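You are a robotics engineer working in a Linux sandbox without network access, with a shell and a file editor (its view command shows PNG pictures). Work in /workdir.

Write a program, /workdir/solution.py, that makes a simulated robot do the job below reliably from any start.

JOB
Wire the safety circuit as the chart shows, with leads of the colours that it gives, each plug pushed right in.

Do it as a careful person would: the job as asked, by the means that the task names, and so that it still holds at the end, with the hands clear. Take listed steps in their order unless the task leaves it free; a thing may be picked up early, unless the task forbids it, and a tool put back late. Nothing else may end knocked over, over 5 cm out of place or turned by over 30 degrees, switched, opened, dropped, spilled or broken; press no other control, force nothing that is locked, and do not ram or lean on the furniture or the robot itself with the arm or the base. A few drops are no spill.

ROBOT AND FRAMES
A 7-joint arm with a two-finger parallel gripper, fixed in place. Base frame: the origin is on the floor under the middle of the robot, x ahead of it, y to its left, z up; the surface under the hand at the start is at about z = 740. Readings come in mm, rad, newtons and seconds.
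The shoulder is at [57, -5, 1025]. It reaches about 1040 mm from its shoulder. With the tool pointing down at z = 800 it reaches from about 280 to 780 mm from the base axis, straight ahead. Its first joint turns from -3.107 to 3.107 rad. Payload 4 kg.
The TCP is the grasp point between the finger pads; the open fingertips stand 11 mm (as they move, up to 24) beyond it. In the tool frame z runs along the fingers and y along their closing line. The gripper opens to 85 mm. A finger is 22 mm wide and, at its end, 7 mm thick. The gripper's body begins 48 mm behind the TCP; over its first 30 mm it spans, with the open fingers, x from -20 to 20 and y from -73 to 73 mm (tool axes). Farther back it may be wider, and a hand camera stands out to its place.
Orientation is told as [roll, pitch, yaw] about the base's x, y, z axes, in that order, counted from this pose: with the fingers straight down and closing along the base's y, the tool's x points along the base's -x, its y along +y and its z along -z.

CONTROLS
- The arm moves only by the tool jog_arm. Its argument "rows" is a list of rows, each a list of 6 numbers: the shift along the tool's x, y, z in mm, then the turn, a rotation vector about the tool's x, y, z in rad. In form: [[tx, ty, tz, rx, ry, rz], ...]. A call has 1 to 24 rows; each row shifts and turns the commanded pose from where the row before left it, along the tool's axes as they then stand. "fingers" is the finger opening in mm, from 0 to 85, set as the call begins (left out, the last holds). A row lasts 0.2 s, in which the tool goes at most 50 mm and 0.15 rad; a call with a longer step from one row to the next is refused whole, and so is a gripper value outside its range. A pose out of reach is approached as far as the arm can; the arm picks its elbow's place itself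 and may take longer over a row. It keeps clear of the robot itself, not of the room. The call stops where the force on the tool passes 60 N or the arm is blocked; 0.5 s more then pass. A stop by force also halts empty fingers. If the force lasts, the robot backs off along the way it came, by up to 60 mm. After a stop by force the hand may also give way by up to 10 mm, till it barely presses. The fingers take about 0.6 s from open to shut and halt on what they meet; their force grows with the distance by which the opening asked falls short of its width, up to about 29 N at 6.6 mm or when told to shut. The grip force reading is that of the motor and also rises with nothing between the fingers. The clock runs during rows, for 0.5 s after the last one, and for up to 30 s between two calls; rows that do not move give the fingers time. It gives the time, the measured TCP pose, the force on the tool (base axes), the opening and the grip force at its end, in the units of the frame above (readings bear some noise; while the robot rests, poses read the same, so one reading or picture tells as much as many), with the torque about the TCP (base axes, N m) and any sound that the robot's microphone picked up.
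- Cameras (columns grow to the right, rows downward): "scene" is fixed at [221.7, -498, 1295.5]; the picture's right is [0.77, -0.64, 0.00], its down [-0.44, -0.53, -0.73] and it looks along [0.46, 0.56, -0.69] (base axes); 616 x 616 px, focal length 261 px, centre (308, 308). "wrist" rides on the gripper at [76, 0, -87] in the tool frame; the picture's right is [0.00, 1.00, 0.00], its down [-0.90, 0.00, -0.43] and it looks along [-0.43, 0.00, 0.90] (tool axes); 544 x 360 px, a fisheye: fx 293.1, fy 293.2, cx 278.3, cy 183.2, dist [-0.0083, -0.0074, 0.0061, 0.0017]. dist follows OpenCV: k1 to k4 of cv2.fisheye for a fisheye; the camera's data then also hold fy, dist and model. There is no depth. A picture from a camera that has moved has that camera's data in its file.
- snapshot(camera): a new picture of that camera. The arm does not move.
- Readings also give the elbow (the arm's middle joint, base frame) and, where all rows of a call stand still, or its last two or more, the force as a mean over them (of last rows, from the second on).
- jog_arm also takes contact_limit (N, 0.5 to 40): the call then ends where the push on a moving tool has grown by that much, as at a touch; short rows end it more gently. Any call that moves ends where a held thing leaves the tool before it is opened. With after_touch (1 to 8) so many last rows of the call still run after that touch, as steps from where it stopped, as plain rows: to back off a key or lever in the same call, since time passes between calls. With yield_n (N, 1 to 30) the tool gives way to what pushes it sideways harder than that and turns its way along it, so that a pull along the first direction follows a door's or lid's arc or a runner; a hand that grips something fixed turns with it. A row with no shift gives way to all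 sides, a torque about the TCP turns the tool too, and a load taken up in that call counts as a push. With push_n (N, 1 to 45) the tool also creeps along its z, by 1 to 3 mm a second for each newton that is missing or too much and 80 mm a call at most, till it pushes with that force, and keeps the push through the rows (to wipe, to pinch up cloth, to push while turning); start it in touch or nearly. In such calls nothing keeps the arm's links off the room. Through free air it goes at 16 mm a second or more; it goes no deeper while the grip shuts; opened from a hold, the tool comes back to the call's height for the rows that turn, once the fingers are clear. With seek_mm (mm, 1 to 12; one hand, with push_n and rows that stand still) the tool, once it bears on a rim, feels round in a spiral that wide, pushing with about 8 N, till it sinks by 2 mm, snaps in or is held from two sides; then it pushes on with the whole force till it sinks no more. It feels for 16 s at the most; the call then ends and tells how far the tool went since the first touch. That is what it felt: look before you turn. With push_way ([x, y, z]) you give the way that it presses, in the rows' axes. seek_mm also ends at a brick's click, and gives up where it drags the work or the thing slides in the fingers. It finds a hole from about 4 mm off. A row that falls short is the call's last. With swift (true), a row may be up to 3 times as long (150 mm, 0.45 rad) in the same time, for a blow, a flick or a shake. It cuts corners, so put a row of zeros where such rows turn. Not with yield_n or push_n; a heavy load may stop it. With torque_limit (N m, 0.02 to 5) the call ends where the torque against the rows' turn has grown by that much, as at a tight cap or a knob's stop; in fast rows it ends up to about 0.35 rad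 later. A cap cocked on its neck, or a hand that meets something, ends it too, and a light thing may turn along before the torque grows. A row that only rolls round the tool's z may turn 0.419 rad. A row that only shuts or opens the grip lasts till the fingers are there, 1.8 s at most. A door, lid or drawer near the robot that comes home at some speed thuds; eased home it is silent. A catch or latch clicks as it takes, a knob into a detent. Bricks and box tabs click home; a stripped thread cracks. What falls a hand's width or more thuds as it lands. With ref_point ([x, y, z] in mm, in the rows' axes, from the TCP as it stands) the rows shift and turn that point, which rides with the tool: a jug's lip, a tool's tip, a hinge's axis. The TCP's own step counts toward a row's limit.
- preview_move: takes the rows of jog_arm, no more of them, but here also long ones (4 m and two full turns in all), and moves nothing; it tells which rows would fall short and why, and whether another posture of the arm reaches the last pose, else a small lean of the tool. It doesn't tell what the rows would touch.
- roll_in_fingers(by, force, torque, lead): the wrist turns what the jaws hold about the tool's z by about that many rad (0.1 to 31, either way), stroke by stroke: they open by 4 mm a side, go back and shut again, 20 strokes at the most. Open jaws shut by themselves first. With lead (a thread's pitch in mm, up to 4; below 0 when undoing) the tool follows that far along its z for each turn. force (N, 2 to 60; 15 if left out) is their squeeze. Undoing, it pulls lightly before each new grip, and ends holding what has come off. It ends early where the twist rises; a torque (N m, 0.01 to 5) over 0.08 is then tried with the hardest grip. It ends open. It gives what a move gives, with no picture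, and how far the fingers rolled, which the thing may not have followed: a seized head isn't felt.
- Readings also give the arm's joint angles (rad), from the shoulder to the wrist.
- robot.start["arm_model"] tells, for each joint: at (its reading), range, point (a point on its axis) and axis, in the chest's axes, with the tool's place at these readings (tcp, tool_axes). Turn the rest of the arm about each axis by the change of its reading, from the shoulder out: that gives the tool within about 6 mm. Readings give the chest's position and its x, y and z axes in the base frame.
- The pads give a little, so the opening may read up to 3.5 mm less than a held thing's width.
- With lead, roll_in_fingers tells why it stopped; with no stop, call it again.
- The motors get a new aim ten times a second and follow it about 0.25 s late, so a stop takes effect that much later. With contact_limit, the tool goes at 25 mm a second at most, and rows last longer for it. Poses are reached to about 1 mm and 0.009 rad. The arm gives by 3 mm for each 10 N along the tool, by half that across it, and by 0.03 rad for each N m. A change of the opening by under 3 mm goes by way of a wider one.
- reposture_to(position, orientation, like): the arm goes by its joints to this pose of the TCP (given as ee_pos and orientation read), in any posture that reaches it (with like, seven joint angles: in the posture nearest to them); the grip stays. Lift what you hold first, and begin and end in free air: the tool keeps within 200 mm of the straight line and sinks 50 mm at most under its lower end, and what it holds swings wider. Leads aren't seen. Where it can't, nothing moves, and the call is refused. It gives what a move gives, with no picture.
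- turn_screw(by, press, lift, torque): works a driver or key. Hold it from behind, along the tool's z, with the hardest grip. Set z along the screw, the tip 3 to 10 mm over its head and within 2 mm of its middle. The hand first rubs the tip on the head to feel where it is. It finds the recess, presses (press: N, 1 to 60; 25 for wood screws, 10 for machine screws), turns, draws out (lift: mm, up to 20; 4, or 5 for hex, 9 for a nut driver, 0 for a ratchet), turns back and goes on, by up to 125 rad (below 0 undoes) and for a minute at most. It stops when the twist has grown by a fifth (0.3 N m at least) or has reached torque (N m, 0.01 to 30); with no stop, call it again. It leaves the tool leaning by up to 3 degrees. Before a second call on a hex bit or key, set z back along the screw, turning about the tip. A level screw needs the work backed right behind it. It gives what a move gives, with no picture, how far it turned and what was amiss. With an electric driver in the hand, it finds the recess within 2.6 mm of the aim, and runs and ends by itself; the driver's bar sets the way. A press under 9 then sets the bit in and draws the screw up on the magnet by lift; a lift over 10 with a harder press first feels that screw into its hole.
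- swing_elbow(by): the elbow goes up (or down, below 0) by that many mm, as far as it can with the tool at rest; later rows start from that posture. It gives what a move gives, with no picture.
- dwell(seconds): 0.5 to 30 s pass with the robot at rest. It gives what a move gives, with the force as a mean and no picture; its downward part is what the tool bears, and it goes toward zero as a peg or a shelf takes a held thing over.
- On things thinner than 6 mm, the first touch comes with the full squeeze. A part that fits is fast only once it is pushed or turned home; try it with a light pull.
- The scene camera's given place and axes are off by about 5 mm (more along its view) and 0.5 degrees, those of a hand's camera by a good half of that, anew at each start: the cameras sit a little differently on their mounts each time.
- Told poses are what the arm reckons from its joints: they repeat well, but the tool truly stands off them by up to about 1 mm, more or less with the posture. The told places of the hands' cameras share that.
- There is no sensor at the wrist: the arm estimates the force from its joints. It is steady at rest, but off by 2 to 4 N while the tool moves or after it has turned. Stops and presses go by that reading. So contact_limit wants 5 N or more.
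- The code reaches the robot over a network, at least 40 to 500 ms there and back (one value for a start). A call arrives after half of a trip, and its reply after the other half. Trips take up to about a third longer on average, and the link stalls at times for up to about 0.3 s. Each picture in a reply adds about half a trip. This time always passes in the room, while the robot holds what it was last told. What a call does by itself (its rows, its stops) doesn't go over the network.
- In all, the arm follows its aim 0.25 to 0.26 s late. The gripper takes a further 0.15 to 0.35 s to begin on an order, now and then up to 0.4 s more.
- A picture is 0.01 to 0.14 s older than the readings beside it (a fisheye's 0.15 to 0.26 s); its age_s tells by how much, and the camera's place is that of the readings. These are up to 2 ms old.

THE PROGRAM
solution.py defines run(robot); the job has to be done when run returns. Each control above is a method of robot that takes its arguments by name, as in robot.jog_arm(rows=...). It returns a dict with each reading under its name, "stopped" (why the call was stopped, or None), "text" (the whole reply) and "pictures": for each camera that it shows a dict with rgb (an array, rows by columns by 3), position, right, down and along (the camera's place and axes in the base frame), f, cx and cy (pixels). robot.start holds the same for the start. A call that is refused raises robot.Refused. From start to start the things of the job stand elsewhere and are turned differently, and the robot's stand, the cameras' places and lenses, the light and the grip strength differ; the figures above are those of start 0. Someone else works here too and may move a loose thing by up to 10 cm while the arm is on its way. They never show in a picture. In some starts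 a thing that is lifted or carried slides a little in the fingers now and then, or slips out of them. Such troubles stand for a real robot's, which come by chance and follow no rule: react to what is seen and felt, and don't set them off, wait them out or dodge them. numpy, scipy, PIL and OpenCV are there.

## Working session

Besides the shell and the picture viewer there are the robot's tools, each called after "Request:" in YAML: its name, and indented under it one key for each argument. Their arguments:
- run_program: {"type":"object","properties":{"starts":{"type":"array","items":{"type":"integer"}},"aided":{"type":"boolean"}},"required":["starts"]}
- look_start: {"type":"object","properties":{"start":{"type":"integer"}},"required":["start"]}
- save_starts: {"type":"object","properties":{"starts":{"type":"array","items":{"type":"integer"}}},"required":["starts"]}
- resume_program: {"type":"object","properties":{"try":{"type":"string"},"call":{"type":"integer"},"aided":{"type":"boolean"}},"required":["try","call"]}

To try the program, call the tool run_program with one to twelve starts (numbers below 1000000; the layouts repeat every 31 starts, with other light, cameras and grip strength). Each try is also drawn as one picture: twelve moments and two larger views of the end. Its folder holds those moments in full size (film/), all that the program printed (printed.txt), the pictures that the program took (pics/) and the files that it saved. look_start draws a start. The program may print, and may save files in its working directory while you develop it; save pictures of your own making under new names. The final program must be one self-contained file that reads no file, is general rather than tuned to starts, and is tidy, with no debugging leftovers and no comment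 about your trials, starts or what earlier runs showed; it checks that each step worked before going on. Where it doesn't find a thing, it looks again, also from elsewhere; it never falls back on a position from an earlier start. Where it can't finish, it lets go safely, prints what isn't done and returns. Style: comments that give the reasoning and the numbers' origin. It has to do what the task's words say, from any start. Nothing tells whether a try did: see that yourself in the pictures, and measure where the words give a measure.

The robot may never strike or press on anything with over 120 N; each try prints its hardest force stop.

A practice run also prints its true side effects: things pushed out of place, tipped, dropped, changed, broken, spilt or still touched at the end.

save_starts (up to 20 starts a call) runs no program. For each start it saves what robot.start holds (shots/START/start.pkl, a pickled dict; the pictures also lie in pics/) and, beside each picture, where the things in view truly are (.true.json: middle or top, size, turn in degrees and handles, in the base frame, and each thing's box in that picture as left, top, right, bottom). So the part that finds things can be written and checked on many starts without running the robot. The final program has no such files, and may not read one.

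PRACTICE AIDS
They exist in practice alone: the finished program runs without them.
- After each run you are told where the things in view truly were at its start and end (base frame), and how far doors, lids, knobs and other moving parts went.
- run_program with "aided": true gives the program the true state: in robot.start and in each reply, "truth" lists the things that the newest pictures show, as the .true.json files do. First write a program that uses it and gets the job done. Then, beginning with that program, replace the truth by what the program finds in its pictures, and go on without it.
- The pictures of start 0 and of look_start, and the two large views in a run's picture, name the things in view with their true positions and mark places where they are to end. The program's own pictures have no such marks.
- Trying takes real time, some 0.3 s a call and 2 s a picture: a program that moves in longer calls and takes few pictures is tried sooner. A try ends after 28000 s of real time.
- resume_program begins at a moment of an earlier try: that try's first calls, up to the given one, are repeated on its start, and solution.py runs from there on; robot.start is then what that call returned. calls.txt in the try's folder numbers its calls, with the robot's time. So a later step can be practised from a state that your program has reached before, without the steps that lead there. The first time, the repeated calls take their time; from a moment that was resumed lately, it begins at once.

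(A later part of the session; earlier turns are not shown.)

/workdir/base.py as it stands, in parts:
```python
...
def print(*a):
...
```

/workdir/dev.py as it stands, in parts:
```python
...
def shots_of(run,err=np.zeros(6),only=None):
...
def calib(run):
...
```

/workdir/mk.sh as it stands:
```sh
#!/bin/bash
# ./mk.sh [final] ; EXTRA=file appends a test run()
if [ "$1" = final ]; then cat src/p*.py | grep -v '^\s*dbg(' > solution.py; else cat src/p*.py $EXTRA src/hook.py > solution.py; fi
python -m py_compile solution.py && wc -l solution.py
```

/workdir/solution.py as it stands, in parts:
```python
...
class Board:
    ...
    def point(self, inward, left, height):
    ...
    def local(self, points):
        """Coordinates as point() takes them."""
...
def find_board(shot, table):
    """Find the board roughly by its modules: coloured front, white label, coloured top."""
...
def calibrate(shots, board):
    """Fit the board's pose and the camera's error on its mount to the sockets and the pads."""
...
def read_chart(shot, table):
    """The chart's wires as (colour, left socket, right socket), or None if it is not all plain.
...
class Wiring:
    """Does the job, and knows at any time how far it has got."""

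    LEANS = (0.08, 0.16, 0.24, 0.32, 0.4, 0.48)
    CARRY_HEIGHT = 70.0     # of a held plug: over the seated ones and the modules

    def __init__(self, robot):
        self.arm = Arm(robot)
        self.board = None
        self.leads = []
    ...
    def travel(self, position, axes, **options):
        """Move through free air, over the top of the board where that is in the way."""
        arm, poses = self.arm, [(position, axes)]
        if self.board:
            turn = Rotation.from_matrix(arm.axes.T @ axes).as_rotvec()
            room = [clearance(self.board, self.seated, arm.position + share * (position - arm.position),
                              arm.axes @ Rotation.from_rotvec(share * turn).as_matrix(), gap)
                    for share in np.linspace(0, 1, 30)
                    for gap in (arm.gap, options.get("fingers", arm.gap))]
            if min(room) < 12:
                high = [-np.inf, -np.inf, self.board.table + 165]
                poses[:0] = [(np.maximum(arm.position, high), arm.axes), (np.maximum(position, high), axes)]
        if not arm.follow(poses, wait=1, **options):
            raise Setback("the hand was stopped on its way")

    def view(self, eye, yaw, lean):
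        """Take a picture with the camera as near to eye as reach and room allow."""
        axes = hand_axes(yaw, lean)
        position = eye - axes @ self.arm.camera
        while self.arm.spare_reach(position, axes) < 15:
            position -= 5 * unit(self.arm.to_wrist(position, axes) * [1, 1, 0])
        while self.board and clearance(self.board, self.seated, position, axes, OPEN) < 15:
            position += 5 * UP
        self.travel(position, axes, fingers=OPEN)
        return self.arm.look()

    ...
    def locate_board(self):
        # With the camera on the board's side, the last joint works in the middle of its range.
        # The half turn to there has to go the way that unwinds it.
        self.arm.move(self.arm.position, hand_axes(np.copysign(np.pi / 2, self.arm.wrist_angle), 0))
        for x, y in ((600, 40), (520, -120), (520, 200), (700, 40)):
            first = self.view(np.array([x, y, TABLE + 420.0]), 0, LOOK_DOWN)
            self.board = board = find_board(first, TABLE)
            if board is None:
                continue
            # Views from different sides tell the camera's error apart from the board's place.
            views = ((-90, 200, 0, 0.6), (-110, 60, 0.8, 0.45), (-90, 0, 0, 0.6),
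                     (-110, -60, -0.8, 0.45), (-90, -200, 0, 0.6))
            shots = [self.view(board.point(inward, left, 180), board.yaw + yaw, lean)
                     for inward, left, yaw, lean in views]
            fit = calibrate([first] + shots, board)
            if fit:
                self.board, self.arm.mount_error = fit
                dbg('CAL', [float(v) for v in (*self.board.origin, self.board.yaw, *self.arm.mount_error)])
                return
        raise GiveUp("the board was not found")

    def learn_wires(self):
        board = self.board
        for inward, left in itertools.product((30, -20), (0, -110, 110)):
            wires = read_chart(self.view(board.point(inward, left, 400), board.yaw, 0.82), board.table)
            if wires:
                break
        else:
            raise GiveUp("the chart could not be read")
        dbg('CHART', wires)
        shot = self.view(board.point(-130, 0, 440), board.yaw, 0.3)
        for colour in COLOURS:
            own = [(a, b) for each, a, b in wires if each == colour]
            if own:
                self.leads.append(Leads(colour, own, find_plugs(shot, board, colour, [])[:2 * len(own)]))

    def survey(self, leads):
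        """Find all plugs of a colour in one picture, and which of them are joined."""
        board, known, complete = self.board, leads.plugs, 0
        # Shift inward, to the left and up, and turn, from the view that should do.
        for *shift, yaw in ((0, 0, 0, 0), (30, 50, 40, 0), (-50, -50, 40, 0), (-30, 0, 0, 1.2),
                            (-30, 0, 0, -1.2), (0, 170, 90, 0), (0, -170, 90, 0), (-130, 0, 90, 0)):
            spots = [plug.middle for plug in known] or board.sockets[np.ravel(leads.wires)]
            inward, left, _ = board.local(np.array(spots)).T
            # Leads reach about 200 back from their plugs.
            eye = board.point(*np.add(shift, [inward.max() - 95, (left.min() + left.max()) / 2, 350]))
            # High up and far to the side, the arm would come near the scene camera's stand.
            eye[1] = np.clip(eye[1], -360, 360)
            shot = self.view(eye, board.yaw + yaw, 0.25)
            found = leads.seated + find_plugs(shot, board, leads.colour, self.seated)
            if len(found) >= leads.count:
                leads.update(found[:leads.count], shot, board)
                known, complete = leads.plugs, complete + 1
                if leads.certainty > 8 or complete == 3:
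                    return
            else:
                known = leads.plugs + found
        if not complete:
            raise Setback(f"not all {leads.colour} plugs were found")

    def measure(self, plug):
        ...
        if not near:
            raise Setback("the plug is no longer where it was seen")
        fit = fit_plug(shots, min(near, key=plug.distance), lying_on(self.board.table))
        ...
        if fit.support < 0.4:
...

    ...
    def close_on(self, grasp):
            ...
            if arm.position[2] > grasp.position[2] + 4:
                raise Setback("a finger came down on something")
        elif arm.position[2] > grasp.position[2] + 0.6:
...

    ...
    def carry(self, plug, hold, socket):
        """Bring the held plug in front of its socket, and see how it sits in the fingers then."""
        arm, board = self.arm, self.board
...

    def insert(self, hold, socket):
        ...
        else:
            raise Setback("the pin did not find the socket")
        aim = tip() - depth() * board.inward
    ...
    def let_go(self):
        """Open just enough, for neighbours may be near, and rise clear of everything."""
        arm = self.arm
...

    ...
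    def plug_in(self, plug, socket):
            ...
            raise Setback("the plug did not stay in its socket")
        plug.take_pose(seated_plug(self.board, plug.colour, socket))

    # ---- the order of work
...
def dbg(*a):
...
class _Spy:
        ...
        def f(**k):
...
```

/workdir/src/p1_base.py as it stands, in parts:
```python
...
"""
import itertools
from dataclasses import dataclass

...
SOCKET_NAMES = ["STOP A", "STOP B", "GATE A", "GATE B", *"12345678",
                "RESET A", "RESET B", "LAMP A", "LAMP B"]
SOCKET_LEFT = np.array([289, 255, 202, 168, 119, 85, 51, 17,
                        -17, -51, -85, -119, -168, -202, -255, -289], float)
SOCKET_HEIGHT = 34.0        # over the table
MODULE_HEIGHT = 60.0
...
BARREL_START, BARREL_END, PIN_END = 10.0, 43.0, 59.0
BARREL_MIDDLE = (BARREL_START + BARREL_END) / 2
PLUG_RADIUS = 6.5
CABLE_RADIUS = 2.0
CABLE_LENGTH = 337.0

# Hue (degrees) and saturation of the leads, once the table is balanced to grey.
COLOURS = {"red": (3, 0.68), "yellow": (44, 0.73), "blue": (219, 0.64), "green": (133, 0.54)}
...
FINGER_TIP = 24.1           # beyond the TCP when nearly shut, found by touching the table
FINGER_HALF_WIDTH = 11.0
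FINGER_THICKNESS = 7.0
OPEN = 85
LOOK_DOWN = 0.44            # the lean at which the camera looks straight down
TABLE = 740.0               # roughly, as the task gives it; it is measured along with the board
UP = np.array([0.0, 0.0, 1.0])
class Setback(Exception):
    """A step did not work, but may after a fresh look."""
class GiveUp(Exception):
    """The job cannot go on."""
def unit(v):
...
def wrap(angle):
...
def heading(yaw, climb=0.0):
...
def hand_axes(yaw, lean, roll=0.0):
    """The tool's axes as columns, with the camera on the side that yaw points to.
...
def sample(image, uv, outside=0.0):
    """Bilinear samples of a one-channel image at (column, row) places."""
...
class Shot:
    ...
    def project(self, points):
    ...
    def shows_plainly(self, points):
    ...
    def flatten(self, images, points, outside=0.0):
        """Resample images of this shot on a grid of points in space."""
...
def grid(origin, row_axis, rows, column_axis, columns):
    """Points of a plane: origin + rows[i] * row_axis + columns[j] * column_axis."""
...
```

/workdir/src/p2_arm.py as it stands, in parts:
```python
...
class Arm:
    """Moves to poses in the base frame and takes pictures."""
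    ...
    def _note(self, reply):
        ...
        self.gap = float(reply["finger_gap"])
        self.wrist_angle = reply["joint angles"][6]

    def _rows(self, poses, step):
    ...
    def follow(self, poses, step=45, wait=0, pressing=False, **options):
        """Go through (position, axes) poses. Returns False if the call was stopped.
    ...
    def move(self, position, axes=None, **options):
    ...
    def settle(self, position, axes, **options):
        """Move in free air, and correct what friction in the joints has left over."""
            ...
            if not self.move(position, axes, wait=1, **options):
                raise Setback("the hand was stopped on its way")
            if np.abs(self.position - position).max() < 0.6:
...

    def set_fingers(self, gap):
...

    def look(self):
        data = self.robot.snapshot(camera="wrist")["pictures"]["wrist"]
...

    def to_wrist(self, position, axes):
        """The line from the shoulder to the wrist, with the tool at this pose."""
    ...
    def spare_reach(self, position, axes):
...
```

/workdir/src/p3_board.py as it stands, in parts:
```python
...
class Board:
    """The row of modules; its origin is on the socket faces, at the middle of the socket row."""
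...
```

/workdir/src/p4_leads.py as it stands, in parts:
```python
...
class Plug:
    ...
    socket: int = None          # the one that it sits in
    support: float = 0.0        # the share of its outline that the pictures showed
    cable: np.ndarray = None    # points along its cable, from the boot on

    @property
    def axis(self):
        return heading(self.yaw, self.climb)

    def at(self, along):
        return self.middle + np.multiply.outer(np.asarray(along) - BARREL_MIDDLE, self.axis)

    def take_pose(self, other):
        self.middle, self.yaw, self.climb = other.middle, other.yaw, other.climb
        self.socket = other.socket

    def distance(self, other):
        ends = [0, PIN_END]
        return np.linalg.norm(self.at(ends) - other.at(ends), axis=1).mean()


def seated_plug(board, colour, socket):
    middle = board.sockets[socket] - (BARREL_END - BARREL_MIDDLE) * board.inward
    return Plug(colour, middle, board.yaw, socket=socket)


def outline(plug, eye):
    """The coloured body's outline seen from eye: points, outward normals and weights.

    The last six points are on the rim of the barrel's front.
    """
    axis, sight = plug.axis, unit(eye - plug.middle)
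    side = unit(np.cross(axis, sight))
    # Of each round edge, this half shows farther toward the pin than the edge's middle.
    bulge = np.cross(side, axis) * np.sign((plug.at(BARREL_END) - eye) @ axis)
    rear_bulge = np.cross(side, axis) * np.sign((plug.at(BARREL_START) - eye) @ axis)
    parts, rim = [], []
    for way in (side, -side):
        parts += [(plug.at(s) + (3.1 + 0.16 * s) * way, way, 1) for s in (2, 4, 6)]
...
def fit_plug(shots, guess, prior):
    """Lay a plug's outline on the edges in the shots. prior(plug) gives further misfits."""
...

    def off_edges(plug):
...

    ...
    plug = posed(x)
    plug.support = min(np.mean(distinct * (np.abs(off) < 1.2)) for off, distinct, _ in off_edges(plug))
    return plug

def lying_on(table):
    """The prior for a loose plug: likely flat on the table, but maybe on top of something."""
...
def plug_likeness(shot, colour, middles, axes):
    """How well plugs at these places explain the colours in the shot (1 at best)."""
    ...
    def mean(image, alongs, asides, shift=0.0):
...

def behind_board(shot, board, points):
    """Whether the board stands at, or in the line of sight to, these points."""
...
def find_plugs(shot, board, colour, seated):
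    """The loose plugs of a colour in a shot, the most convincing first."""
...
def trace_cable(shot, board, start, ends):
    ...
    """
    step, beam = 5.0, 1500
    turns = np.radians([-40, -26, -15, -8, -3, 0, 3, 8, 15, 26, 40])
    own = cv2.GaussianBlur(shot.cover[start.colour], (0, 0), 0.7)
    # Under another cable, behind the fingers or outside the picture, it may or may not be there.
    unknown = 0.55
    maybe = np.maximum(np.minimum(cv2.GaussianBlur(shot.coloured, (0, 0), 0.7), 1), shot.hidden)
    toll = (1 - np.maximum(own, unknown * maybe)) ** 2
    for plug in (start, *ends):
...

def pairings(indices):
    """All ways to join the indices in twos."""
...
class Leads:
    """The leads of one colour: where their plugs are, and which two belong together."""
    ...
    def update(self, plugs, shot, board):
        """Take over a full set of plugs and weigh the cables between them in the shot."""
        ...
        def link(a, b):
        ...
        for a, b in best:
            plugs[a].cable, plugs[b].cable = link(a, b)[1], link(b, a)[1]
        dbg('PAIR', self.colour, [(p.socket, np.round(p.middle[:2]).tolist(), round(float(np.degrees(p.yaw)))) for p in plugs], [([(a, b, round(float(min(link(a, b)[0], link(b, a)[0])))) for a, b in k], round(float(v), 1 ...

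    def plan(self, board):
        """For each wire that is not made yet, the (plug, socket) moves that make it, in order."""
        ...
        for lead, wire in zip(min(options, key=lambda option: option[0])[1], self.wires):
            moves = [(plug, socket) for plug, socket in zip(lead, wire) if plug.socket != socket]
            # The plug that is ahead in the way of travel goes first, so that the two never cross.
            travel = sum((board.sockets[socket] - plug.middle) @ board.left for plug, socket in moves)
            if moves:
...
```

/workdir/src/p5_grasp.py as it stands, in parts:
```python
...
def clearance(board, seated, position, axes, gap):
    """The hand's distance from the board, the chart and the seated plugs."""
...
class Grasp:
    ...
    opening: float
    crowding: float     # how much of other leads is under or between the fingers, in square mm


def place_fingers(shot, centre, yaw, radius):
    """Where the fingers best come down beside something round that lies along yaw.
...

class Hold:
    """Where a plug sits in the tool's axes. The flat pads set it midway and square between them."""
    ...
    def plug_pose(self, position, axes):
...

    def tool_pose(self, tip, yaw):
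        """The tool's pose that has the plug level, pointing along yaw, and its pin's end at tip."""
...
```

```bash
cd /workdir && cp -r src src_008 && python - <<'E'
s=open('src/p2_arm.py').read()
s=s.replace('''        self.wrist_angle = reply["joint angles"][6]
''','''        self.joints = np.array(reply["joint angles"], float)
''')
s=s.replace('''    def look(self):''','''    @property
    def twisted(self):
        """Whether the elbow has drifted far aside or the wrist has flipped, which costs reach."""
        return np.abs(self.joints[[2, 4]]).max() > 1.2 or self.joints[5] < 0

    def untwist(self):
        """Keep the tool's pose, but with the elbow up and the wrist bent down."""
        orientation = Rotation.from_matrix(self.axes * [-1, 1, -1]).as_euler("xyz")
        with contextlib.suppress(self.robot.Refused):
            self._note(self.robot.reposture_to(position=self.position.tolist(),
                                               orientation=orientation.tolist(),
                                               like=[0, 0.3, 0, 1.7, 0, 1.1, 0]))
            self._aim = self.position, self.axes

    def look(self):''')
open('src/p2_arm.py','w').write(s)

s=open('src/p1_base.py').read()
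s=s.replace("import itertools\n","import contextlib\nimport itertools\nfrom collections import Counter\n")
open('src/p1_base.py','w').write(s)

s=open('src/p4_leads.py').read()
s=s.replace('''    support: float = 0.0 ''','''    home: bool = False          # whether it is pushed right in
    support: float = 0.0 ''')
s=s.replace('''from the boot on
''','''from the boot on
    twin: "Plug" = None         # the plug at the cable's other end
''')
s=s.replace("        self.socket = other.socket\n","        self.socket, self.home = other.socket, other.home\n")
s=s.replace('''def seated_plug(board, colour, socket):
    middle = board.sockets[socket] - (BARREL_END - BARREL_MIDDLE) * board.inward
''','''def seated_plug(board, colour, socket, out=0.0):
    middle = board.sockets[socket] - (BARREL_END - BARREL_MIDDLE + out) * board.inward
''')
s=s.replace('''    plug.support = min(np.mean(distinct * (np.abs(off) < 1.2)) for off, distinct, _ in off_edges(plug))
''','''    plug.support = np.median([np.mean(distinct * (np.abs(off) < 1.2))
                              for off, distinct, _ in off_edges(plug)])
''')
s=s.replace('''def behind_board(''','''def likeliest(shots, guesses):
    middles, axes = np.array([(guess.middle, guess.axis) for guess in guesses]).swapaxes(0, 1)
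    return guesses[sum(plug_likeness(shot, guesses[0].colour, middles, axes) for shot in shots).argmax()]


def protrusion(shot, board, colour, socket):
    """How far a plug of this colour stands out of the socket, or None if there is none in it."""
    home = seated_plug(board, colour, socket)

    def prior(plug):
        return np.r_[(board.local(plug.middle) - board.local(home.middle)) / [10, 1, 0.5],
                     wrap(plug.yaw - board.yaw) / 0.03, plug.climb / 0.02]

    fits = [fit_plug([shot], seated_plug(board, colour, socket, out), prior) for out in (0, 5, 10, 15)]
    fit = max(fits, key=lambda each: each.support)
    dbg('SEATED', colour, socket, fit.middle - home.middle, [(round(float((home.middle - f.middle)[0]), 1), round(float(f.support), 2)) for f in fits])
    return (home.middle - fit.middle) @ board.inward if fit.support > 0.5 else None


def behind_board(''')
s=s.replace('''    own = cv2.GaussianBlur(shot.cover[start.colour], (0, 0), 0.7)
''','''    own = cv2.GaussianBlur(shot.cover[start.colour], (0, 0), 0.7)
    # Being thin, a cable shows paler than a plug. How pale is seen just behind the boots.
    stubs = shot.project([plug.at([-15, -20, -25]) for plug in (start, *ends)])
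    own = np.minimum(own / max(np.median(sample(cv2.dilate(own, np.ones((5, 5))), stubs)), 0.5), 1)
''')
s=s.replace('''            plugs[a].cable, plugs[b].cable = link(a, b)[1], link(b, a)[1]
''','''            plugs[a].cable, plugs[b].cable = link(a, b)[1], link(b, a)[1]
            plugs[a].twin, plugs[b].twin = plugs[b], plugs[a]
''')
s=s.replace('''            moves = [(plug, socket) for plug, socket in zip(lead, wire) if plug.socket != socket]
''','''            moves = [(plug, socket) for plug, socket in zip(lead, wire)
                     if plug.socket != socket or not plug.home]
''')
open('src/p4_leads.py','w').write(s)

s=open('src/p5_grasp.py').read()
a=s.index("def place_fingers(");b=s.index("class Hold:")
s=s[:a]+'''def clutter(shots, spine, radius, points):
    """Which points are inside some lead, apart from the stretch of this radius round the spine.

    A point counts as inside if it has the same colour in all the shots that show it.
    """
    own, coloured = True, True
    for shot in shots:
        silhouette = np.zeros_like(shot.value)
        width = 2 * (radius + 1.5) * shot.focal[0] / np.linalg.norm(spine.mean(axis=0) - shot.origin)
        cv2.polylines(silhouette, [np.int32(16 * shot.project(spine))], False, 1, round(width), shift=4)
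        unseen, *layers = shot.flatten([shot.hidden, silhouette, *shot.cover.values()],
                                       points.reshape(len(points), -1, 3), outside=1.0)
        layers = np.maximum(layers, unseen) > 0.5
        own, coloured = own & layers[0], coloured & layers[1:]
    return (coloured.any(axis=0) & ~own).reshape(points.shape[:-1])


def place_fingers(shots, spine, radius, yaw):
    """Where the fingers best come down beside the middle of something round that lies along yaw.

    Returns the point midway between them, their opening, and the crowding.
    """
    cell, centre = 0.5, spine.mean(axis=0)
    along = np.arange(-FINGER_HALF_WIDTH - 1, FINGER_HALF_WIDTH + 2)
    aside = np.arange(0, radius + 18, cell)
    heights = np.arange(-6, 45, 1.5)[:, None, None, None]
    play = np.arange(0.5, 9, cell)[:, None]
    # What is under a finger's outer edge is pushed away; what is farther in gets pinched.
    harm = np.clip(1 - (aside - radius - play) / (FINGER_THICKNESS + 2), 0, 1)
    chosen, crowding = [], 0.0
    for way in (heading(yaw + np.pi / 2), heading(yaw - np.pi / 2)):
        space = grid(centre, heading(yaw), along, way, aside) + heights * UP
        taken = harm @ clutter(shots, spine, radius, space).any(axis=0).sum(axis=0) * cell
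        # 5 mm of play is ample for the errors of the picture and of the arm together.
        best = np.argmin(taken + 1.5 * (play[:, 0] - 5) ** 2)
        chosen.append(centre + (radius + play[best]) * way)
        crowding += taken[best]
    return np.mean(chosen, axis=0), np.linalg.norm(chosen[0] - chosen[1]), crowding


def over_floor(centre, axes, opening, floor):
    """The TCP's place with the fingertips round centre, but their lowest corner not below floor."""
    corner = np.abs(axes[2, :2]) @ [FINGER_HALF_WIDTH, opening / 2 + FINGER_THICKNESS]
    beyond = min((centre[2] - floor - corner) / -axes[2, 2], 6)
    return centre - (FINGER_TIP - beyond) * axes[:, 2]


'''+s[b:]
open('src/p5_grasp.py','w').write(s)
E
cat > src/p6_job.py <<'E'
# ---------------------------------------------------------------- the job

class Wiring:
    """Does the job, and knows at any time how far it has got."""

    LEANS = (0.08, 0.16, 0.24, 0.32, 0.4, 0.48)
    CARRY_HEIGHT = 70.0     # of a held plug: over the seated ones and the modules
    OPEN_TABLE = -220.0     # from the board; the loops of made wires end at about -195
    SNAG = 9                # N: more than the force reading's error, less than unplugs a lead
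    MOST_STEPS = 24         # for one colour, which takes four if all goes well

    def __init__(self, robot):
        self.arm = Arm(robot)
        self.board = None
        self.leads = {}
        self.steps = Counter()
        self.attempts = []      # where plugs lay when the hand went for them

    @property
    def seated(self):
        return [plug for leads in self.leads.values() for plug in leads.seated]

    @property
    def loose(self):
        return [plug for leads in self.leads.values() for plug in leads.loose]

    # ---- moving and looking

    def travel(self, position, axes, **options):
        """Move through free air, over the top of the board where that is in the way."""
        arm, poses = self.arm, [(position, axes)]
        if self.board:
            turn = Rotation.from_matrix(arm.axes.T @ axes).as_rotvec()
            room = [clearance(self.board, self.seated, arm.position + share * (position - arm.position),
                              arm.axes @ Rotation.from_rotvec(share * turn).as_matrix(), gap)
                    for share in np.linspace(0, 1, 30)
                    for gap in (arm.gap, options.get("fingers", arm.gap))]
            if min(room) < 12:
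                high = [-np.inf, -np.inf, self.board.table + 165]
                poses[:0] = [(np.maximum(arm.position, high), arm.axes), (np.maximum(position, high), axes)]
        if not arm.follow(poses, wait=1, **options):
            raise Setback("the hand was stopped on its way")

    def view(self, eye, yaw, lean):
        """Take a picture with the camera as near to eye as reach and room allow."""
        axes = hand_axes(yaw, lean)
        position = eye - axes @ self.arm.camera
        while self.arm.spare_reach(position, axes) < 15:
            position -= 5 * unit(self.arm.to_wrist(position, axes) * [1, 1, 0])
        while self.board and clearance(self.board, self.seated, position, axes, OPEN) < 15:
            position += 5 * UP
        self.travel(position, axes, fingers=OPEN)
        return self.arm.look()

    def views_of(self, point, yaw):
        """Near pictures of something that lies along yaw: from either side, then from above."""
        if np.cos(yaw - self.board.yaw) < -0.2:
            yaw += np.pi
        aside = heading(yaw + np.pi / 2)
        aside *= np.copysign(1, aside @ (self.arm.position - point))
        return [self.view(point + 185 * UP + shift * aside, yaw, 0.25) for shift in (115, -115, 0)]

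    def stand_back(self):
        """Go high over the open table, clear of everything."""
        self.travel(np.array([430.0, 0.0, TABLE + 330]), hand_axes(0, 0))

    # ---- getting to know the place

    def locate_board(self):
        # With the camera on the board's side, the last joint works in the middle of its range.
        # The half turn to there has to go the way that unwinds it.
        self.arm.move(self.arm.position, hand_axes(np.copysign(np.pi / 2, self.arm.joints[6]), 0))
        for x, y in ((600, 40), (520, -120), (520, 200), (700, 40)):
            first = self.view(np.array([x, y, TABLE + 420.0]), 0, LOOK_DOWN)
            self.board = board = find_board(first, TABLE)
            if board is None:
                continue
            # Views from different sides tell the camera's error apart from the board's place.
            views = ((-90, 200, 0, 0.6), (-110, 60, 0.8, 0.45), (-90, 0, 0, 0.6),
                     (-110, -60, -0.8, 0.45), (-90, -200, 0, 0.6))
            shots = [self.view(board.point(inward, left, 180), board.yaw + yaw, lean)
                     for inward, left, yaw, lean in views]
            fit = calibrate([first] + shots, board)
            if fit:
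                self.board, self.arm.mount_error = fit
                dbg('CAL', [float(v) for v in (*self.board.origin, self.board.yaw, *self.arm.mount_error)])
                return
        raise GiveUp("the board was not found")

    def learn_wires(self):
        board = self.board
        for inward, left in itertools.product((30, -20), (0, -110, 110)):
            wires = read_chart(self.view(board.point(inward, left, 400), board.yaw, 0.82), board.table)
            if wires:
                break
        else:
            raise GiveUp("the chart could not be read")
        dbg('CHART', wires)
        shot = self.view(board.point(-130, 0, 440), board.yaw, 0.3)
        for colour in COLOURS:
            own = [(a, b) for each, a, b in wires if each == colour]
            if own:
                self.leads[colour] = Leads(colour, own, find_plugs(shot, board, colour, [])[:2 * len(own)])

    def survey(self, leads):
        """Find all plugs of a colour in one picture, and which of them are joined."""
        board, known, complete = self.board, leads.plugs, 0
        # Shift inward, to the left and up, and turn, from the view that should do.
        for *shift, yaw in ((0, 0, 0, 0), (30, 50, 40, 0), (-50, -50, 40, 0), (-30, 0, 0, 1.2),
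                            (-30, 0, 0, -1.2), (0, 170, 90, 0), (0, -170, 90, 0), (-130, 0, 90, 0)):
            spots = [plug.middle for plug in known] or board.sockets[np.ravel(leads.wires)]
            inward, left, _ = board.local(np.array(spots)).T
            # Leads reach about 200 back from their plugs.
            eye = board.point(*np.add(shift, [inward.max() - 95, (left.min() + left.max()) / 2, 350]))
            # High up and far to the side, the arm would come near the scene camera's stand.
            eye[1] = np.clip(eye[1], -360, 360)
            shot = self.view(eye, board.yaw + yaw, 0.25)
            for plug in leads.seated:
                rear = plug.at(range(4, 26, 3))
                if shot.shows_plainly(rear) and sample(shot.coloured, shot.project(rear)).mean() < 0.4:
                    plug.socket, plug.home = None, False
            found = leads.seated + find_plugs(shot, board, leads.colour, self.seated)
            if len(found) >= leads.count:
                leads.update(found[:leads.count], shot, board)
                known, complete = leads.plugs, complete + 1
                if leads.certainty > 8 or complete == 3:
                    return
            else:
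                known = leads.plugs + found
        if not complete:
            raise Setback(f"not all {leads.colour} plugs were found")

    def measure(self, plug):
        """Refine a loose plug's pose from three near views, and return them."""
        board = self.board
        shots = self.views_of(plug.middle, plug.yaw)
        for shot in reversed(shots):
            seen = min(find_plugs(shot, board, plug.colour, self.seated), key=plug.distance, default=None)
            if seen and seen.distance(plug) < 17:
                break
        else:
            raise Setback("the plug is no longer where it was seen")
        # One picture leaves open whether it lies flat on the table or hangs on something.
        ray = (shot.origin - seen.middle) / (shot.origin - seen.middle)[2]
        guesses = [Plug(plug.colour, seen.middle + (z - seen.middle[2]) * ray, seen.yaw, climb)
                   for z in board.table + np.arange(PLUG_RADIUS, 50, 3) for climb in np.arange(-6, 7) / 8]
        fit = max((fit_plug(shots, guess, lying_on(board.table)) for guess in (seen, likeliest(shots, guesses))),
                  key=lambda each: each.support)
        dbg('MEASURE', plug.colour, fit.at(29.5), np.degrees(fit.yaw), np.degrees(fit.climb), 'support', fit.support, 'moved', fit.distance(plug))
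        plug.support = fit.support
        if fit.support > 0.45:
            plug.take_pose(fit)
        return shots

    def inspect(self, plugs, tolerance):
        """See whether these plugs, which are close together, are in their sockets and right in."""
        board = self.board
        left = SOCKET_LEFT[[plug.socket for plug in plugs]].mean()
        shot = self.view(board.point(-35, left, 205), board.yaw, 0.25)
        for plug in plugs:
            out = protrusion(shot, board, plug.colour, plug.socket)
            if out is None:
                plug.socket, plug.home = None, False
            else:
                plug.take_pose(seated_plug(board, plug.colour, plug.socket, out))
                plug.home = out < tolerance

    # ---- gripping and letting go

    def least_lean(self, socket):
        """Leaning the fingers ahead draws the wrist back, which far sockets call for."""
        for lean in self.LEANS:
            axes = hand_axes(self.board.yaw, lean)
            position = self.board.sockets[socket] - 19 * self.board.inward - 20 * axes[:, 2]
            if self.arm.spare_reach(position, axes) > 25:
                break
        return lean

    def plan_grasp(self, shots, spine, radius, leans):
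        """A grasp from above that the arm can reach and has room for, or None."""
        yaw = np.arctan2(*(spine[-1] - spine[0])[1::-1])
        if abs(wrap(yaw - np.arctan2(*spine[0, 1::-1]))) > 2.2:     # near the last joint's limit
            return None
        middle, opening, crowding = place_fingers(shots, spine, radius, yaw)
        # A cable is so thin that the fingertips have to go right down to the table.
        floor = self.board.table + (0.8 if radius > CABLE_RADIUS else -1.0)
        for roll, lean in itertools.product((0, 0.1, -0.1), leans):
            axes = hand_axes(yaw, lean, roll)
            position = over_floor(middle, axes, opening, floor)
            if (self.arm.spare_reach(position + 50 * UP, axes) > 0
                    and clearance(self.board, self.seated, position, axes, opening) > 2):
                return Grasp(position, axes, opening, crowding)
        return None

    def close_on(self, grasp, radius):
        arm = self.arm
        self.travel(grasp.position + 55 * UP, grasp.axes, fingers=float(grasp.opening))
        arm.settle(grasp.position + 15 * UP, grasp.axes, step=20)
        if not arm.move(grasp.position, grasp.axes, step=5, contact_limit=8):
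            dbg('TOUCH', arm.position - grasp.position)
            if arm.position[2] > grasp.position[2] + 4:
                raise Setback("a finger came down on something")
        elif arm.position[2] > grasp.position[2] + 0.6:
            arm.move(grasp.position, grasp.axes)
        arm.set_fingers(0)
        dbg('CLOSED', arm.position - grasp.position, 'gap', arm.gap, 'F', arm.force)
        if not self.holds(radius):
            raise Setback("the fingers did not shut on what they went for")

    def holds(self, radius):
        """The pads give by about 0.6."""
        return abs(self.arm.gap + 0.6 - 2 * radius) < 1.5

    def let_go(self):
        """Open just enough, for neighbours may be near, and rise clear of everything."""
        arm = self.arm
        arm.set_fingers(min(arm.gap + 10, OPEN))
        rise = self.board.table + MODULE_HEIGHT + FINGER_TIP + 16 - arm.position[2]
        if rise > 0:
            arm.move(arm.position + rise * UP, step=20)

    def pick_up(self, plug, least_lean):
        """Grip a loose plug by its barrel. If other leads are in the way, pull it clear instead."""
        shots = self.measure(plug)
        # Held level later on, a plug that points up now leaves the fingers with less lean.
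        leans = [lean for lean in self.LEANS if lean > least_lean + plug.climb - 0.06] or self.LEANS[::-1]
        # Beyond 28 the fingers would meet the module before the plug is home.
        grasps = {along: self.plan_grasp(shots, plug.at([along - 15, along + 15]), PLUG_RADIUS, leans)
                  for along in range(18, 29, 2) if plug.support > 0.45}
        costs = {along: grasp.crowding + abs(along - 24) for along, grasp in grasps.items() if grasp}
        grasp = grasps[min(costs, key=costs.get)] if costs else None
        dbg('GRASP', grasp and (min(costs, key=costs.get), 'opening', round(float(grasp.opening), 1), 'crowding', round(float(grasp.crowding)), 'lean', np.round(grasp.axes[2, :2], 2).tolist()))
        # What has once left the plug where it was is not tried twice in a row.
        again = sum(plug.distance(earlier) < 5 for earlier in self.attempts) % 2
        self.attempts.append(Plug(plug.colour, plug.middle, plug.yaw))
        # 20 square mm are 5 mm of a cable.
        if grasp is None or (grasp.crowding > 20) != again:
            self.pull_clear(plug)
            raise Setback("the plug had to be pulled clear first")
        self.close_on(grasp, PLUG_RADIUS)
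        return Hold(plug, self.arm.position, self.arm.axes)

    def unplug(self, plug):
        """Grip a plug that is in a socket, and draw it out."""
        axes = hand_axes(self.board.yaw, self.least_lean(plug.socket))
        self.close_on(Grasp(over_floor(plug.at(22), axes, 22, self.board.table), axes, 22, 0), PLUG_RADIUS)
        hold = Hold(plug, self.arm.position, self.arm.axes)
        self.back_off(hold)
        if not self.holds(PLUG_RADIUS):
            raise Setback("the plug did not come out")
        plug.take_pose(hold.plug_pose(self.arm.position, self.arm.axes))
        return hold

    def back_off(self, hold):
        """Draw the held plug straight back until its pin is clear of the board."""
        arm, board = self.arm, self.board
        inward, left, _ = board.local(hold.plug_pose(arm.position, arm.axes).at(PIN_END))
        if inward > -10:
            arm.move(arm.position - (inward + 14) * board.inward, step=4)

    # ---- making room

    def free_spot(self, plug):
        """A place on the open table for a plug's middle, near its lead and clear of the others."""
        board = self.board
        near = board.local((plug.middle + plug.twin.middle) / 2)[1]
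        spots = np.array([board.point(self.OPEN_TABLE - back, np.clip(near, -380, 380) + shift, PLUG_RADIUS + 1)
                          for back in (0, 20) for shift in range(-100, 101, 10)])
        cost = 0.15 * np.linalg.norm(spots - plug.middle, axis=1)
        for other in self.loose:
            if other is not plug:
                cost += 2 * np.maximum(38 - cKDTree(other.at(range(-20, 90, 5))).query(spots)[0], 0)
            if other is not plug and other.cable is not None:
                cost += np.maximum(20 - cKDTree(other.cable[:32]).query(spots)[0], 0)
        return spots[cost.argmin()]

    def lay_down(self, position, axes, lift):
        """Take what is held back from the board and on to this pose, and let go there.

        The way is low, so that the cable is pushed along and does not fold under.
        """
        arm, board = self.arm, self.board
        raised = arm.position + lift * UP
        back = raised - max(board.local(raised)[0] + 110, 0) * board.inward
        arm.follow([(raised, arm.axes), (back, arm.axes), (position + min(lift, 25) * UP, axes)],
                   step=22, contact_limit=self.SNAG)
        if arm.gap > 1:
            arm.move(np.r_[arm.position[:2], position[2]], step=10, contact_limit=self.SNAG)
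        pose = arm.position, arm.axes
        self.let_go()
        return pose

    def put_aside(self, plug, hold, lift):
        spot = self.free_spot(plug)
        dbg('ASIDE', plug.colour, self.board.local(plug.middle), '->', self.board.local(spot))
        # A plug that sits too steeply in the fingers to be held level lands on one end.
        axes = hand_axes(self.board.yaw, np.clip(hold.lean, -0.2, 0.5))
        spot += abs(axes[2] @ hold.axis) * BARREL_MIDDLE * UP
        plug.take_pose(hold.plug_pose(*self.lay_down(spot - axes @ hold.middle, axes, lift)))

    def pull_clear(self, plug):
        """Pinch a plug's cable where it lies free, and draw the plug out onto the open table."""
        arm, board = self.arm, self.board
        shots = self.views_of(plug.cable[14], np.arctan2(*(plug.cable[6] - plug.cable[22])[1::-1]))
        options = []
        for index in range(5, 26, 2):
            spine = find_stretch(shots, plug, index, board.table)
            # The fingers pinch a cable as well either way round.
            ahead = (spine[-1] - spine[0]) @ board.inward > 0
            grasp = self.plan_grasp(shots, spine if ahead else spine[::-1], CABLE_RADIUS, (0, *self.LEANS))
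            plain = min(sample(np.maximum(shot.cover[plug.colour], shot.hidden), shot.project(spine)).mean()
                        for shot in shots)
            dbg('   stretch', index, board.local(spine.mean(axis=0)), 'plain', plain, grasp and round(float(grasp.crowding)))
            if grasp and plain > 0.5 and shots[-1].shows_plainly(spine):
                options.append((grasp.crowding + index, index, spine, grasp))
        if not options:
            raise Setback("neither the plug nor its cable can be gripped")
        _, index, spine, grasp = min(options)
        pinched, behind = spine.mean(axis=0), CABLE_STEP * index
        goal = self.free_spot(plug) - min(BARREL_MIDDLE + behind, 70) * board.inward
        # A seated twin tethers the cable, which needs some slack to bend.
        for share in np.linspace(1, 0.1, 10):
            shift = share * (goal - pinched) * [1, 1, 0]
            taut = np.linalg.norm(pinched + shift - plug.twin.at(0)) > CABLE_LENGTH - behind - 45
            if plug.twin.socket is None or not taut:
                break
        turn = np.clip(wrap(board.yaw - np.arctan2(*(spine[-1] - spine[0])[1::-1])), -1.5, 1.5)
        dbg('PULL', plug.colour, index, 'crowding', grasp.crowding, 'shift', shift, 'turn', turn)
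        self.close_on(grasp, CABLE_RADIUS)
        spin = Rotation.from_rotvec(turn * UP).as_matrix()
        self.lay_down(arm.position + shift - (pinched[2] - board.table - 5) * UP, spin @ arm.axes, 30)
        moved = (arm.position - grasp.position) * [1, 1, 0]
        plug.take_pose(Plug(plug.colour, pinched + moved + spin @ (plug.middle - pinched), plug.yaw + turn))

    # ---- plugging in

    def carry(self, hold, socket):
        """Bring the held plug in front of its socket, and see how it sits in the fingers then."""
        arm, board = self.arm, self.board

        def pose_before(held, gap):
            pose = held.tool_pose(board.sockets[socket] - gap * board.inward, board.yaw)
            home = held.tool_pose(board.sockets[socket] + (PIN_END - BARREL_END) * board.inward, board.yaw)
            if (held.lean > 0.7 or arm.spare_reach(*home) < 0
                    or clearance(board, self.seated, *home, arm.gap) < 1):
                raise Setback("the plug cannot be pushed home the way that it is held")
            return pose

        inward, _, height = board.local(hold.plug_pose(arm.position, arm.axes).middle)
        raised = arm.position + (self.CARRY_HEIGHT - height) * UP
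        position, axes = pose_before(hold, 14)
        poses = [(raised, arm.axes), (raised - max(inward + 47, 0) * board.inward, arm.axes),
                 (position + (self.CARRY_HEIGHT - SOCKET_HEIGHT) * UP, axes), (position, axes)]
        if not arm.follow(poses, step=22, wait=1, contact_limit=self.SNAG) or not self.holds(PLUG_RADIUS):
            raise Setback("the plug snagged or was lost on the way")
        hold = hold.seen_in(arm.look())
        pose_before(hold, 0)
        return hold

    def insert(self, hold, socket):
        """Feel the pin into the socket and push it home. Returns whether it was heard to snap in."""
        arm, board = self.arm, self.board
        mouth = board.sockets[socket]

        def tip():
            return hold.plug_pose(arm.position, arm.axes).at(PIN_END)

        def depth():
            return (tip() - mouth) @ board.inward

        def press(point):
            arm.move(*hold.tool_pose(point, board.yaw), step=3, wait=2, pressing=True)

        arm.heard = ""
        # The mouth's chamfer takes a pin that is 2 mm off. The height is the least sure.
        for left, up in ((0, 0), (0, 3), (0, -3), (3, 0), (-3, 0), (0, 6), (0, -6)):
            aim = mouth + left * board.left + up * UP
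            arm.settle(*hold.tool_pose(aim - 5 * board.inward, board.yaw))
            # On the face, these 8 mm only bend the arm, with 15 N or more; in the hole they take 5 N.
            press(aim + 8 * board.inward)
            dbg('PROBE', left, up, 'tip', tip() - mouth, 'F', arm.force)
            if not self.holds(PLUG_RADIUS):
                return False
            if depth() > 3 and -arm.force @ board.inward < 11:
                break
            arm.move(*hold.tool_pose(aim - 5 * board.inward, board.yaw), step=5)
        else:
            raise Setback("the pin did not find the socket")
        aim = tip() - depth() * board.inward
        # The arm gives by 7 mm under the 15 N that it takes.
        for beyond in (7, 11, 15):
            press(aim + (PIN_END - BARREL_END + beyond) * board.inward)
            dbg('PUSH', beyond, 'tip', tip() - mouth, 'F', arm.force, arm.heard)
            if "snap" in arm.heard or not self.holds(PLUG_RADIUS):
                break
        arm.move(arm.position, arm.axes, pressing=True)
        return "snap" in arm.heard

    def plug_in(self, plug, socket):
        arm = self.arm
        dbg('MOVE', plug.colour, self.board.local(plug.middle), '->', socket)
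        hold = self.pick_up(plug, self.least_lean(socket)) if plug.socket is None else self.unplug(plug)
        try:
            hold = self.carry(hold, socket)
            snapped = self.insert(hold, socket)
        except Setback:
            plug.take_pose(hold.plug_pose(arm.position, arm.axes))
            if arm.gap > 1:
                self.back_off(hold)
                self.put_aside(plug, hold, max(self.board.table + 60 - plug.middle[2], 15))
            raise
        self.let_go()
        plug.socket = socket
        # The picture measures to about 1 mm. With the snap heard, it only has to agree.
        self.inspect([plug], 2.5 if snapped else 0.8)

    # ---- the order of work

    def under(self, wire, plug):
        """Whether a loose plug lies inside the loop that this wire will make, or too near it to grip.

        The cable leaves the sockets straight, and then curves in to meet itself 200 from the board.
        """
        inward, left, _ = self.board.local(plug.middle)
        ends = SOCKET_LEFT[list(wire)]
        half_width = np.ptp(ends) * np.interp(-inward, [70, 100, 130, 180], [0.48, 0.41, 0.31, 0.1])
        return inward > -205 and abs(left - ends.mean()) < half_width + 24

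    def next_move(self):
        """The plug to handle next and its socket, or None for a socket if it is only in the way.

        Leads that are begun come first, then those whose loops will cover the fewest loose plugs.
        """
        colours = [colour for colour, leads in self.leads.items()
                   if leads.doubts and self.steps[colour] < self.MOST_STEPS]
        plans = {wire: moves for colour in colours for wire, moves in self.leads[colour].plan(self.board).items()}
        loose = {wire: [plug for plug, _ in moves if plug.socket is None] for wire, moves in plans.items()}

        def covered(wire):
            return [plug for other in plans if other != wire for plug in loose[other] if self.under(wire, plug)]

        def cost(wire):
            rescued = sum(plug in covered(other) for other in plans for plug in loose[wire])
            return len(plans[wire]), len(covered(wire)) - 0.2 * rescued

        if not plans:
            return None
        wire = min(plans, key=cost)
        return (covered(wire)[0], None) if covered(wire) and len(plans[wire]) == 2 else plans[wire][0]

    def attempt(self, colour, step, *arguments):
        """Do a step. After a setback, free the hand and return False."""
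        try:
            if self.arm.twisted:
                dbg('UNTWIST', self.arm.joints)
                self.stand_back()
                self.arm.untwist()
            step(*arguments)
            return True
        except Setback as setback:
            dbg('SETBACK', setback)
            print(f"With a {colour} lead, {setback}.")
            self.steps[colour] += 1
            self.let_go()
            return False

    def move_away(self, plug):
        self.put_aside(plug, self.pick_up(plug, 0), 12)

    def wire_up(self):
        """Handle one plug after the other, each after a fresh look at the leads of its colour."""
        fresh = {colour for colour, leads in self.leads.items()
                 if not leads.done and self.attempt(colour, self.survey, leads)}
        while move := self.next_move():
            plug, socket = move
            if plug.colour in fresh:
                fresh.clear()
                self.steps[plug.colour] += 1
                if socket is None:
                    self.attempt(plug.colour, self.move_away, plug)
                else:
                    self.attempt(plug.colour, self.plug_in, plug, socket)
            elif self.attempt(plug.colour, self.survey, self.leads[plug.colour]):
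                fresh.add(plug.colour)
            else:
                self.steps[plug.colour] += 5

    def work(self):
        self.locate_board()
        self.learn_wires()
        for _ in range(3):
            self.wire_up()
            # Later work may have tugged at a plug, so all are looked at again, two by two.
            for _, pair in itertools.groupby(sorted(self.seated, key=lambda plug: plug.socket),
                                             key=lambda plug: plug.socket // 2):
                self.inspect([plug for plug in pair], 2.5)
            if all(leads.done for leads in self.leads.values()):
                break

    def missing(self):
        """The wires that are not made, in words."""
        return [f"{colour} from {SOCKET_NAMES[a]} to {SOCKET_NAMES[b]}"
                for colour, leads in self.leads.items()
                for a, b in (leads.plan(self.board) if leads.doubts else leads.wires)]


def run(robot):
    wiring = Wiring(robot)
    try:
        wiring.work()
    except (GiveUp, Setback, robot.Refused) as reason:
        print(f"Stopped: {reason}.")
    with contextlib.suppress(Setback, robot.Refused):
        if wiring.board:
            wiring.let_go()
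        wiring.stand_back()
    if not wiring.leads:
        print("Not done: no wire is made.")
    elif wiring.missing():
        print("Not done:", "; ".join(wiring.missing()))
    else:
        print("All wires are made, and each plug was seen to be right in.")
E
python - <<'E'
s=open('/workdir/src/p5_grasp.py').read()
a=s.index("    def tool_pose(")
s=s[:a]+'''    @property
    def lean(self):
        """The fingers' lean that has the plug level."""
        return np.arctan2(self.axis[2], self.axis[0])

    def tool_pose(self, tip, yaw):
        """The tool's pose that has the plug level, pointing along yaw, and its pin's end at tip."""
        axes = hand_axes(yaw, self.lean)
        return tip - axes @ (self.middle + (PIN_END - BARREL_MIDDLE) * self.axis), axes

    def seen_in(self, shot):
        """The hold as a shot shows it: the plug may have slid or swivelled along the pads."""
        position, axes = shot.tool
        expected = self.plug_pose(position, axes)

        def fit(guess):
            def prior(plug):
                return np.r_[(plug.middle - guess.middle) @ axes / [3, 0.5, 1],
                             (plug.axis - guess.axis) @ axes / [0.05, 0.02, 0.05]]
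            return fit_plug([shot], guess, prior)

        seen = fit(expected)
        if seen.support < 0.6:
            others = [fit(Plug(self.colour, expected.middle + slid * expected.axis, expected.yaw, climb))
                      for slid in (-5, 0, 5) for climb in (-0.3, -0.15, 0, 0.15, 0.3)]
            best = max(others, key=lambda each: each.support)
            seen = best if best.support > seen.support + 0.1 else seen
        dbg('INHAND', (seen.middle - expected.middle), 'tip', seen.at(PIN_END) - expected.at(PIN_END), 'climb', np.degrees(seen.climb), 'yaw', np.degrees(seen.yaw), 'support', seen.support, 'centre', seen.at(29.5))
        # Less than this is within the error of one picture, and the grasp is known better.
        return Hold(seen, position, axes) if seen.distance(expected) > 2.5 and seen.support > 0.4 else self


'''
open('/workdir/src/p5_grasp.py','w').write(s)
s=open('/workdir/src/p4_leads.py').read()
s=s.replace("step, beam = 5.0, 1500","step, beam = CABLE_STEP, 1500")
s=s.replace('''def pairings(''','''def find_stretch(shots, plug, index, table):
    """A stretch of a plug's traced cable, toward the plug, shifted to where near shots show it."""
    spine = plug.cable[index - 3:index + 4][::-1] * [1, 1, 0] + table * UP
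    aside = unit(np.cross(UP, spine[-1] - spine[0]))
    # Much higher than its boot, a cable of this colour would be another lead's.
    shifts = grid(0, aside, np.arange(-8, 8.1, 0.5), UP, np.arange(CABLE_RADIUS, plug.at(0)[2] - table + 8))
    shifts = shifts.reshape(-1, 1, 3)
    score = sum(sample(cv2.GaussianBlur(shot.cover[plug.colour], (0, 0), 2), shot.project(spine + shifts))
                for shot in shots).mean(axis=1)
    return spine + shifts[np.argmax(score - 0.03 * np.linalg.norm(shifts[:, 0], axis=1))]


def pairings(''')
s=s.replace('''    @property
    def certainty(self):''','''    @property
    def done(self):
        return sum(plug.home for plug in self.plugs) == self.count

    @property
    def certainty(self):''')
open('/workdir/src/p4_leads.py','w').write(s)
s=open('/workdir/src/p1_base.py').read()
s=s.replace("CABLE_LENGTH = 337.0\n","CABLE_LENGTH = 337.0\nCABLE_STEP = 5.0            # between the points of a traced cable\n")
open('/workdir/src/p1_base.py','w').write(s)
E
cd /workdir; ./mk.sh; python t3.py 008_start1 | awk '{printf "%s | ", $0} NR%2==0{print ""}'; python -m pyflakes solution.py 2>&1 | head
```

```text
1537 solution.py
t1 19 r 0 [(4, 4), (5, 5)] margin 38 old 112 0.8s | t1 21 y 0 [(4, 4), (4, 4)] margin 0 old 1 0.9s | 
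t1 23 b 0 [(5, 5), (5, 4)] margin 19 old 18 0.9s | t1 25 g 0 [(6, 5), (15, 14)] margin 121 old 42 0.8s | 
t1 27 b 0 [(5, 4), (5, 4)] margin 19 old 19 0.9s | t1 49 b 1 [(15, 8), (6, 6)] margin 37 old 74 0.9s | 
t1 71 y 0 [(4, 4), (4, 4)] margin 0 old 1 0.8s | t1 93 y 1 [(3, 3), (5, 5)] margin 10 old 3 0.9s | 
t1 117 b 2 [(13, 12), (5, 5)] margin 39 old 45 0.8s | t1 139 b 3 [(8, 11), (5, 6)] margin 4 old 4 0.8s | 
t1 161 y 2 [(5, 6), (9, 8)] margin 48 old 72 0.8s | t1 181 y 3 [(7, 6), (3, 3)] margin 2 old 1 0.9s | 
t1 203 r 0 [(4, 4), (5, 5)] margin 38 old 114 0.9s | t1 226 r 1 [(3, 4), (10, 9)] margin 128 old 103 1.0s | 
t1 246 g 0 [(8, 8), (16, 17)] margin 116 old 41 1.0s | t1 272 g 1 [(4, 4), (7, 7)] margin 129 old 74 1.0s | 
t1 298 r 2 [(3, 3), (9, 9)] margin 128 old 108 1.0s | t1 318 r 3 [(3, 4), (4, 4)] margin 10 old 10 1.0s | 
t1 338 g 2 [(4, 8), (7, 7)] margin 129 old 84 1.0s | t1 362 g 3 [(4, 6), (5, 6)] margin 11 old 12 1.0s | 
python3.13: No module named pyflakes
```

```bash
cd /workdir && python - <<'E'
s=open('src/p6_job.py').read()
s=s.replace("        plug.socket = socket\n","        plug.take_pose(seated_plug(self.board, plug.colour, socket))\n")
open('src/p6_job.py','w').write(s)
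E
./mk.sh; python - <<'E'
from dev import *
import time
b=Board([644,0,774],0)
for lean in (0,0.08,0.3):
  for along in (24,28):
    p=Plug('red',np.array([500,0,746.5]),0);ax=hand_axes(0,lean);pos=over_floor(p.at(along),ax,23,740.8);h=Hold(p,pos,ax)
    print(lean,along,[round(clearance(b,[seated_plug(b,'red',j) for j in range(16) if j!=k],*h.tool_pose(b.sockets[k]+16*b.inward,0),12.5),1).item() for k in range(16)])
b,e=calib('008_start1');S=shots_of('008_start1',e,[163,165,205,207])
for ids,p in (((163,165),Plug('yellow',np.array([560.0,140.4,746.3]),np.radians(2))),((205,207),Plug('red',np.array([546.1,299.95,746.2]),np.radians(-25.8)))):
    t=time.time();print([np.round(place_fingers([S[i] for i in ids],p.at([a-15,a+15]),6.5,p.yaw)[1:],1) for a in (18,24,28)],time.time()-t)
E
```

```text
1537 solution.py
0 24 [6.0, 6.0, 6.0, 6.0, 6.0, 6.0, 6.0, 6.0, 6.0, 6.0, 6.0, 6.0, 6.0, 6.0, 6.0, 6.0]
0 28 [2.0, 2.0, 2.0, 2.0, 2.0, 2.0, 2.0, 2.0, 2.0, 2.0, 2.0, 2.0, 2.0, 2.0, 2.0, 2.0]
0.08 24 [7.3, 7.3, 7.3, 7.3, 7.3, 7.3, 7.3, 7.3, 7.3, 7.3, 7.3, 7.3, 7.3, 7.3, 7.3, 7.3]
0.08 28 [3.3, 3.3, 3.3, 3.3, 3.3, 3.3, 3.3, 3.3, 3.3, 3.3, 3.3, 3.3, 3.3, 3.3, 3.3, 3.3]
0.3 24 [7.8, 7.8, 7.8, 7.8, 7.8, 7.8, 7.8, 7.8, 7.8, 7.8, 7.8, 7.8, 7.8, 7.8, 7.8, 7.8]
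0.3 28 [3.8, 3.8, 3.8, 3.8, 3.8, 3.8, 3.8, 3.8, 3.8, 3.8, 3.8, 3.8, 3.8, 3.8, 3.8, 3.8]
[array([ 23., 240.]), array([ 23. , 184.5]), array([ 23., 138.])] 0.029538631439208984
[array([23.,  0.]), array([23.,  0.]), array([23.,  0.])] 0.02978205680847168
```

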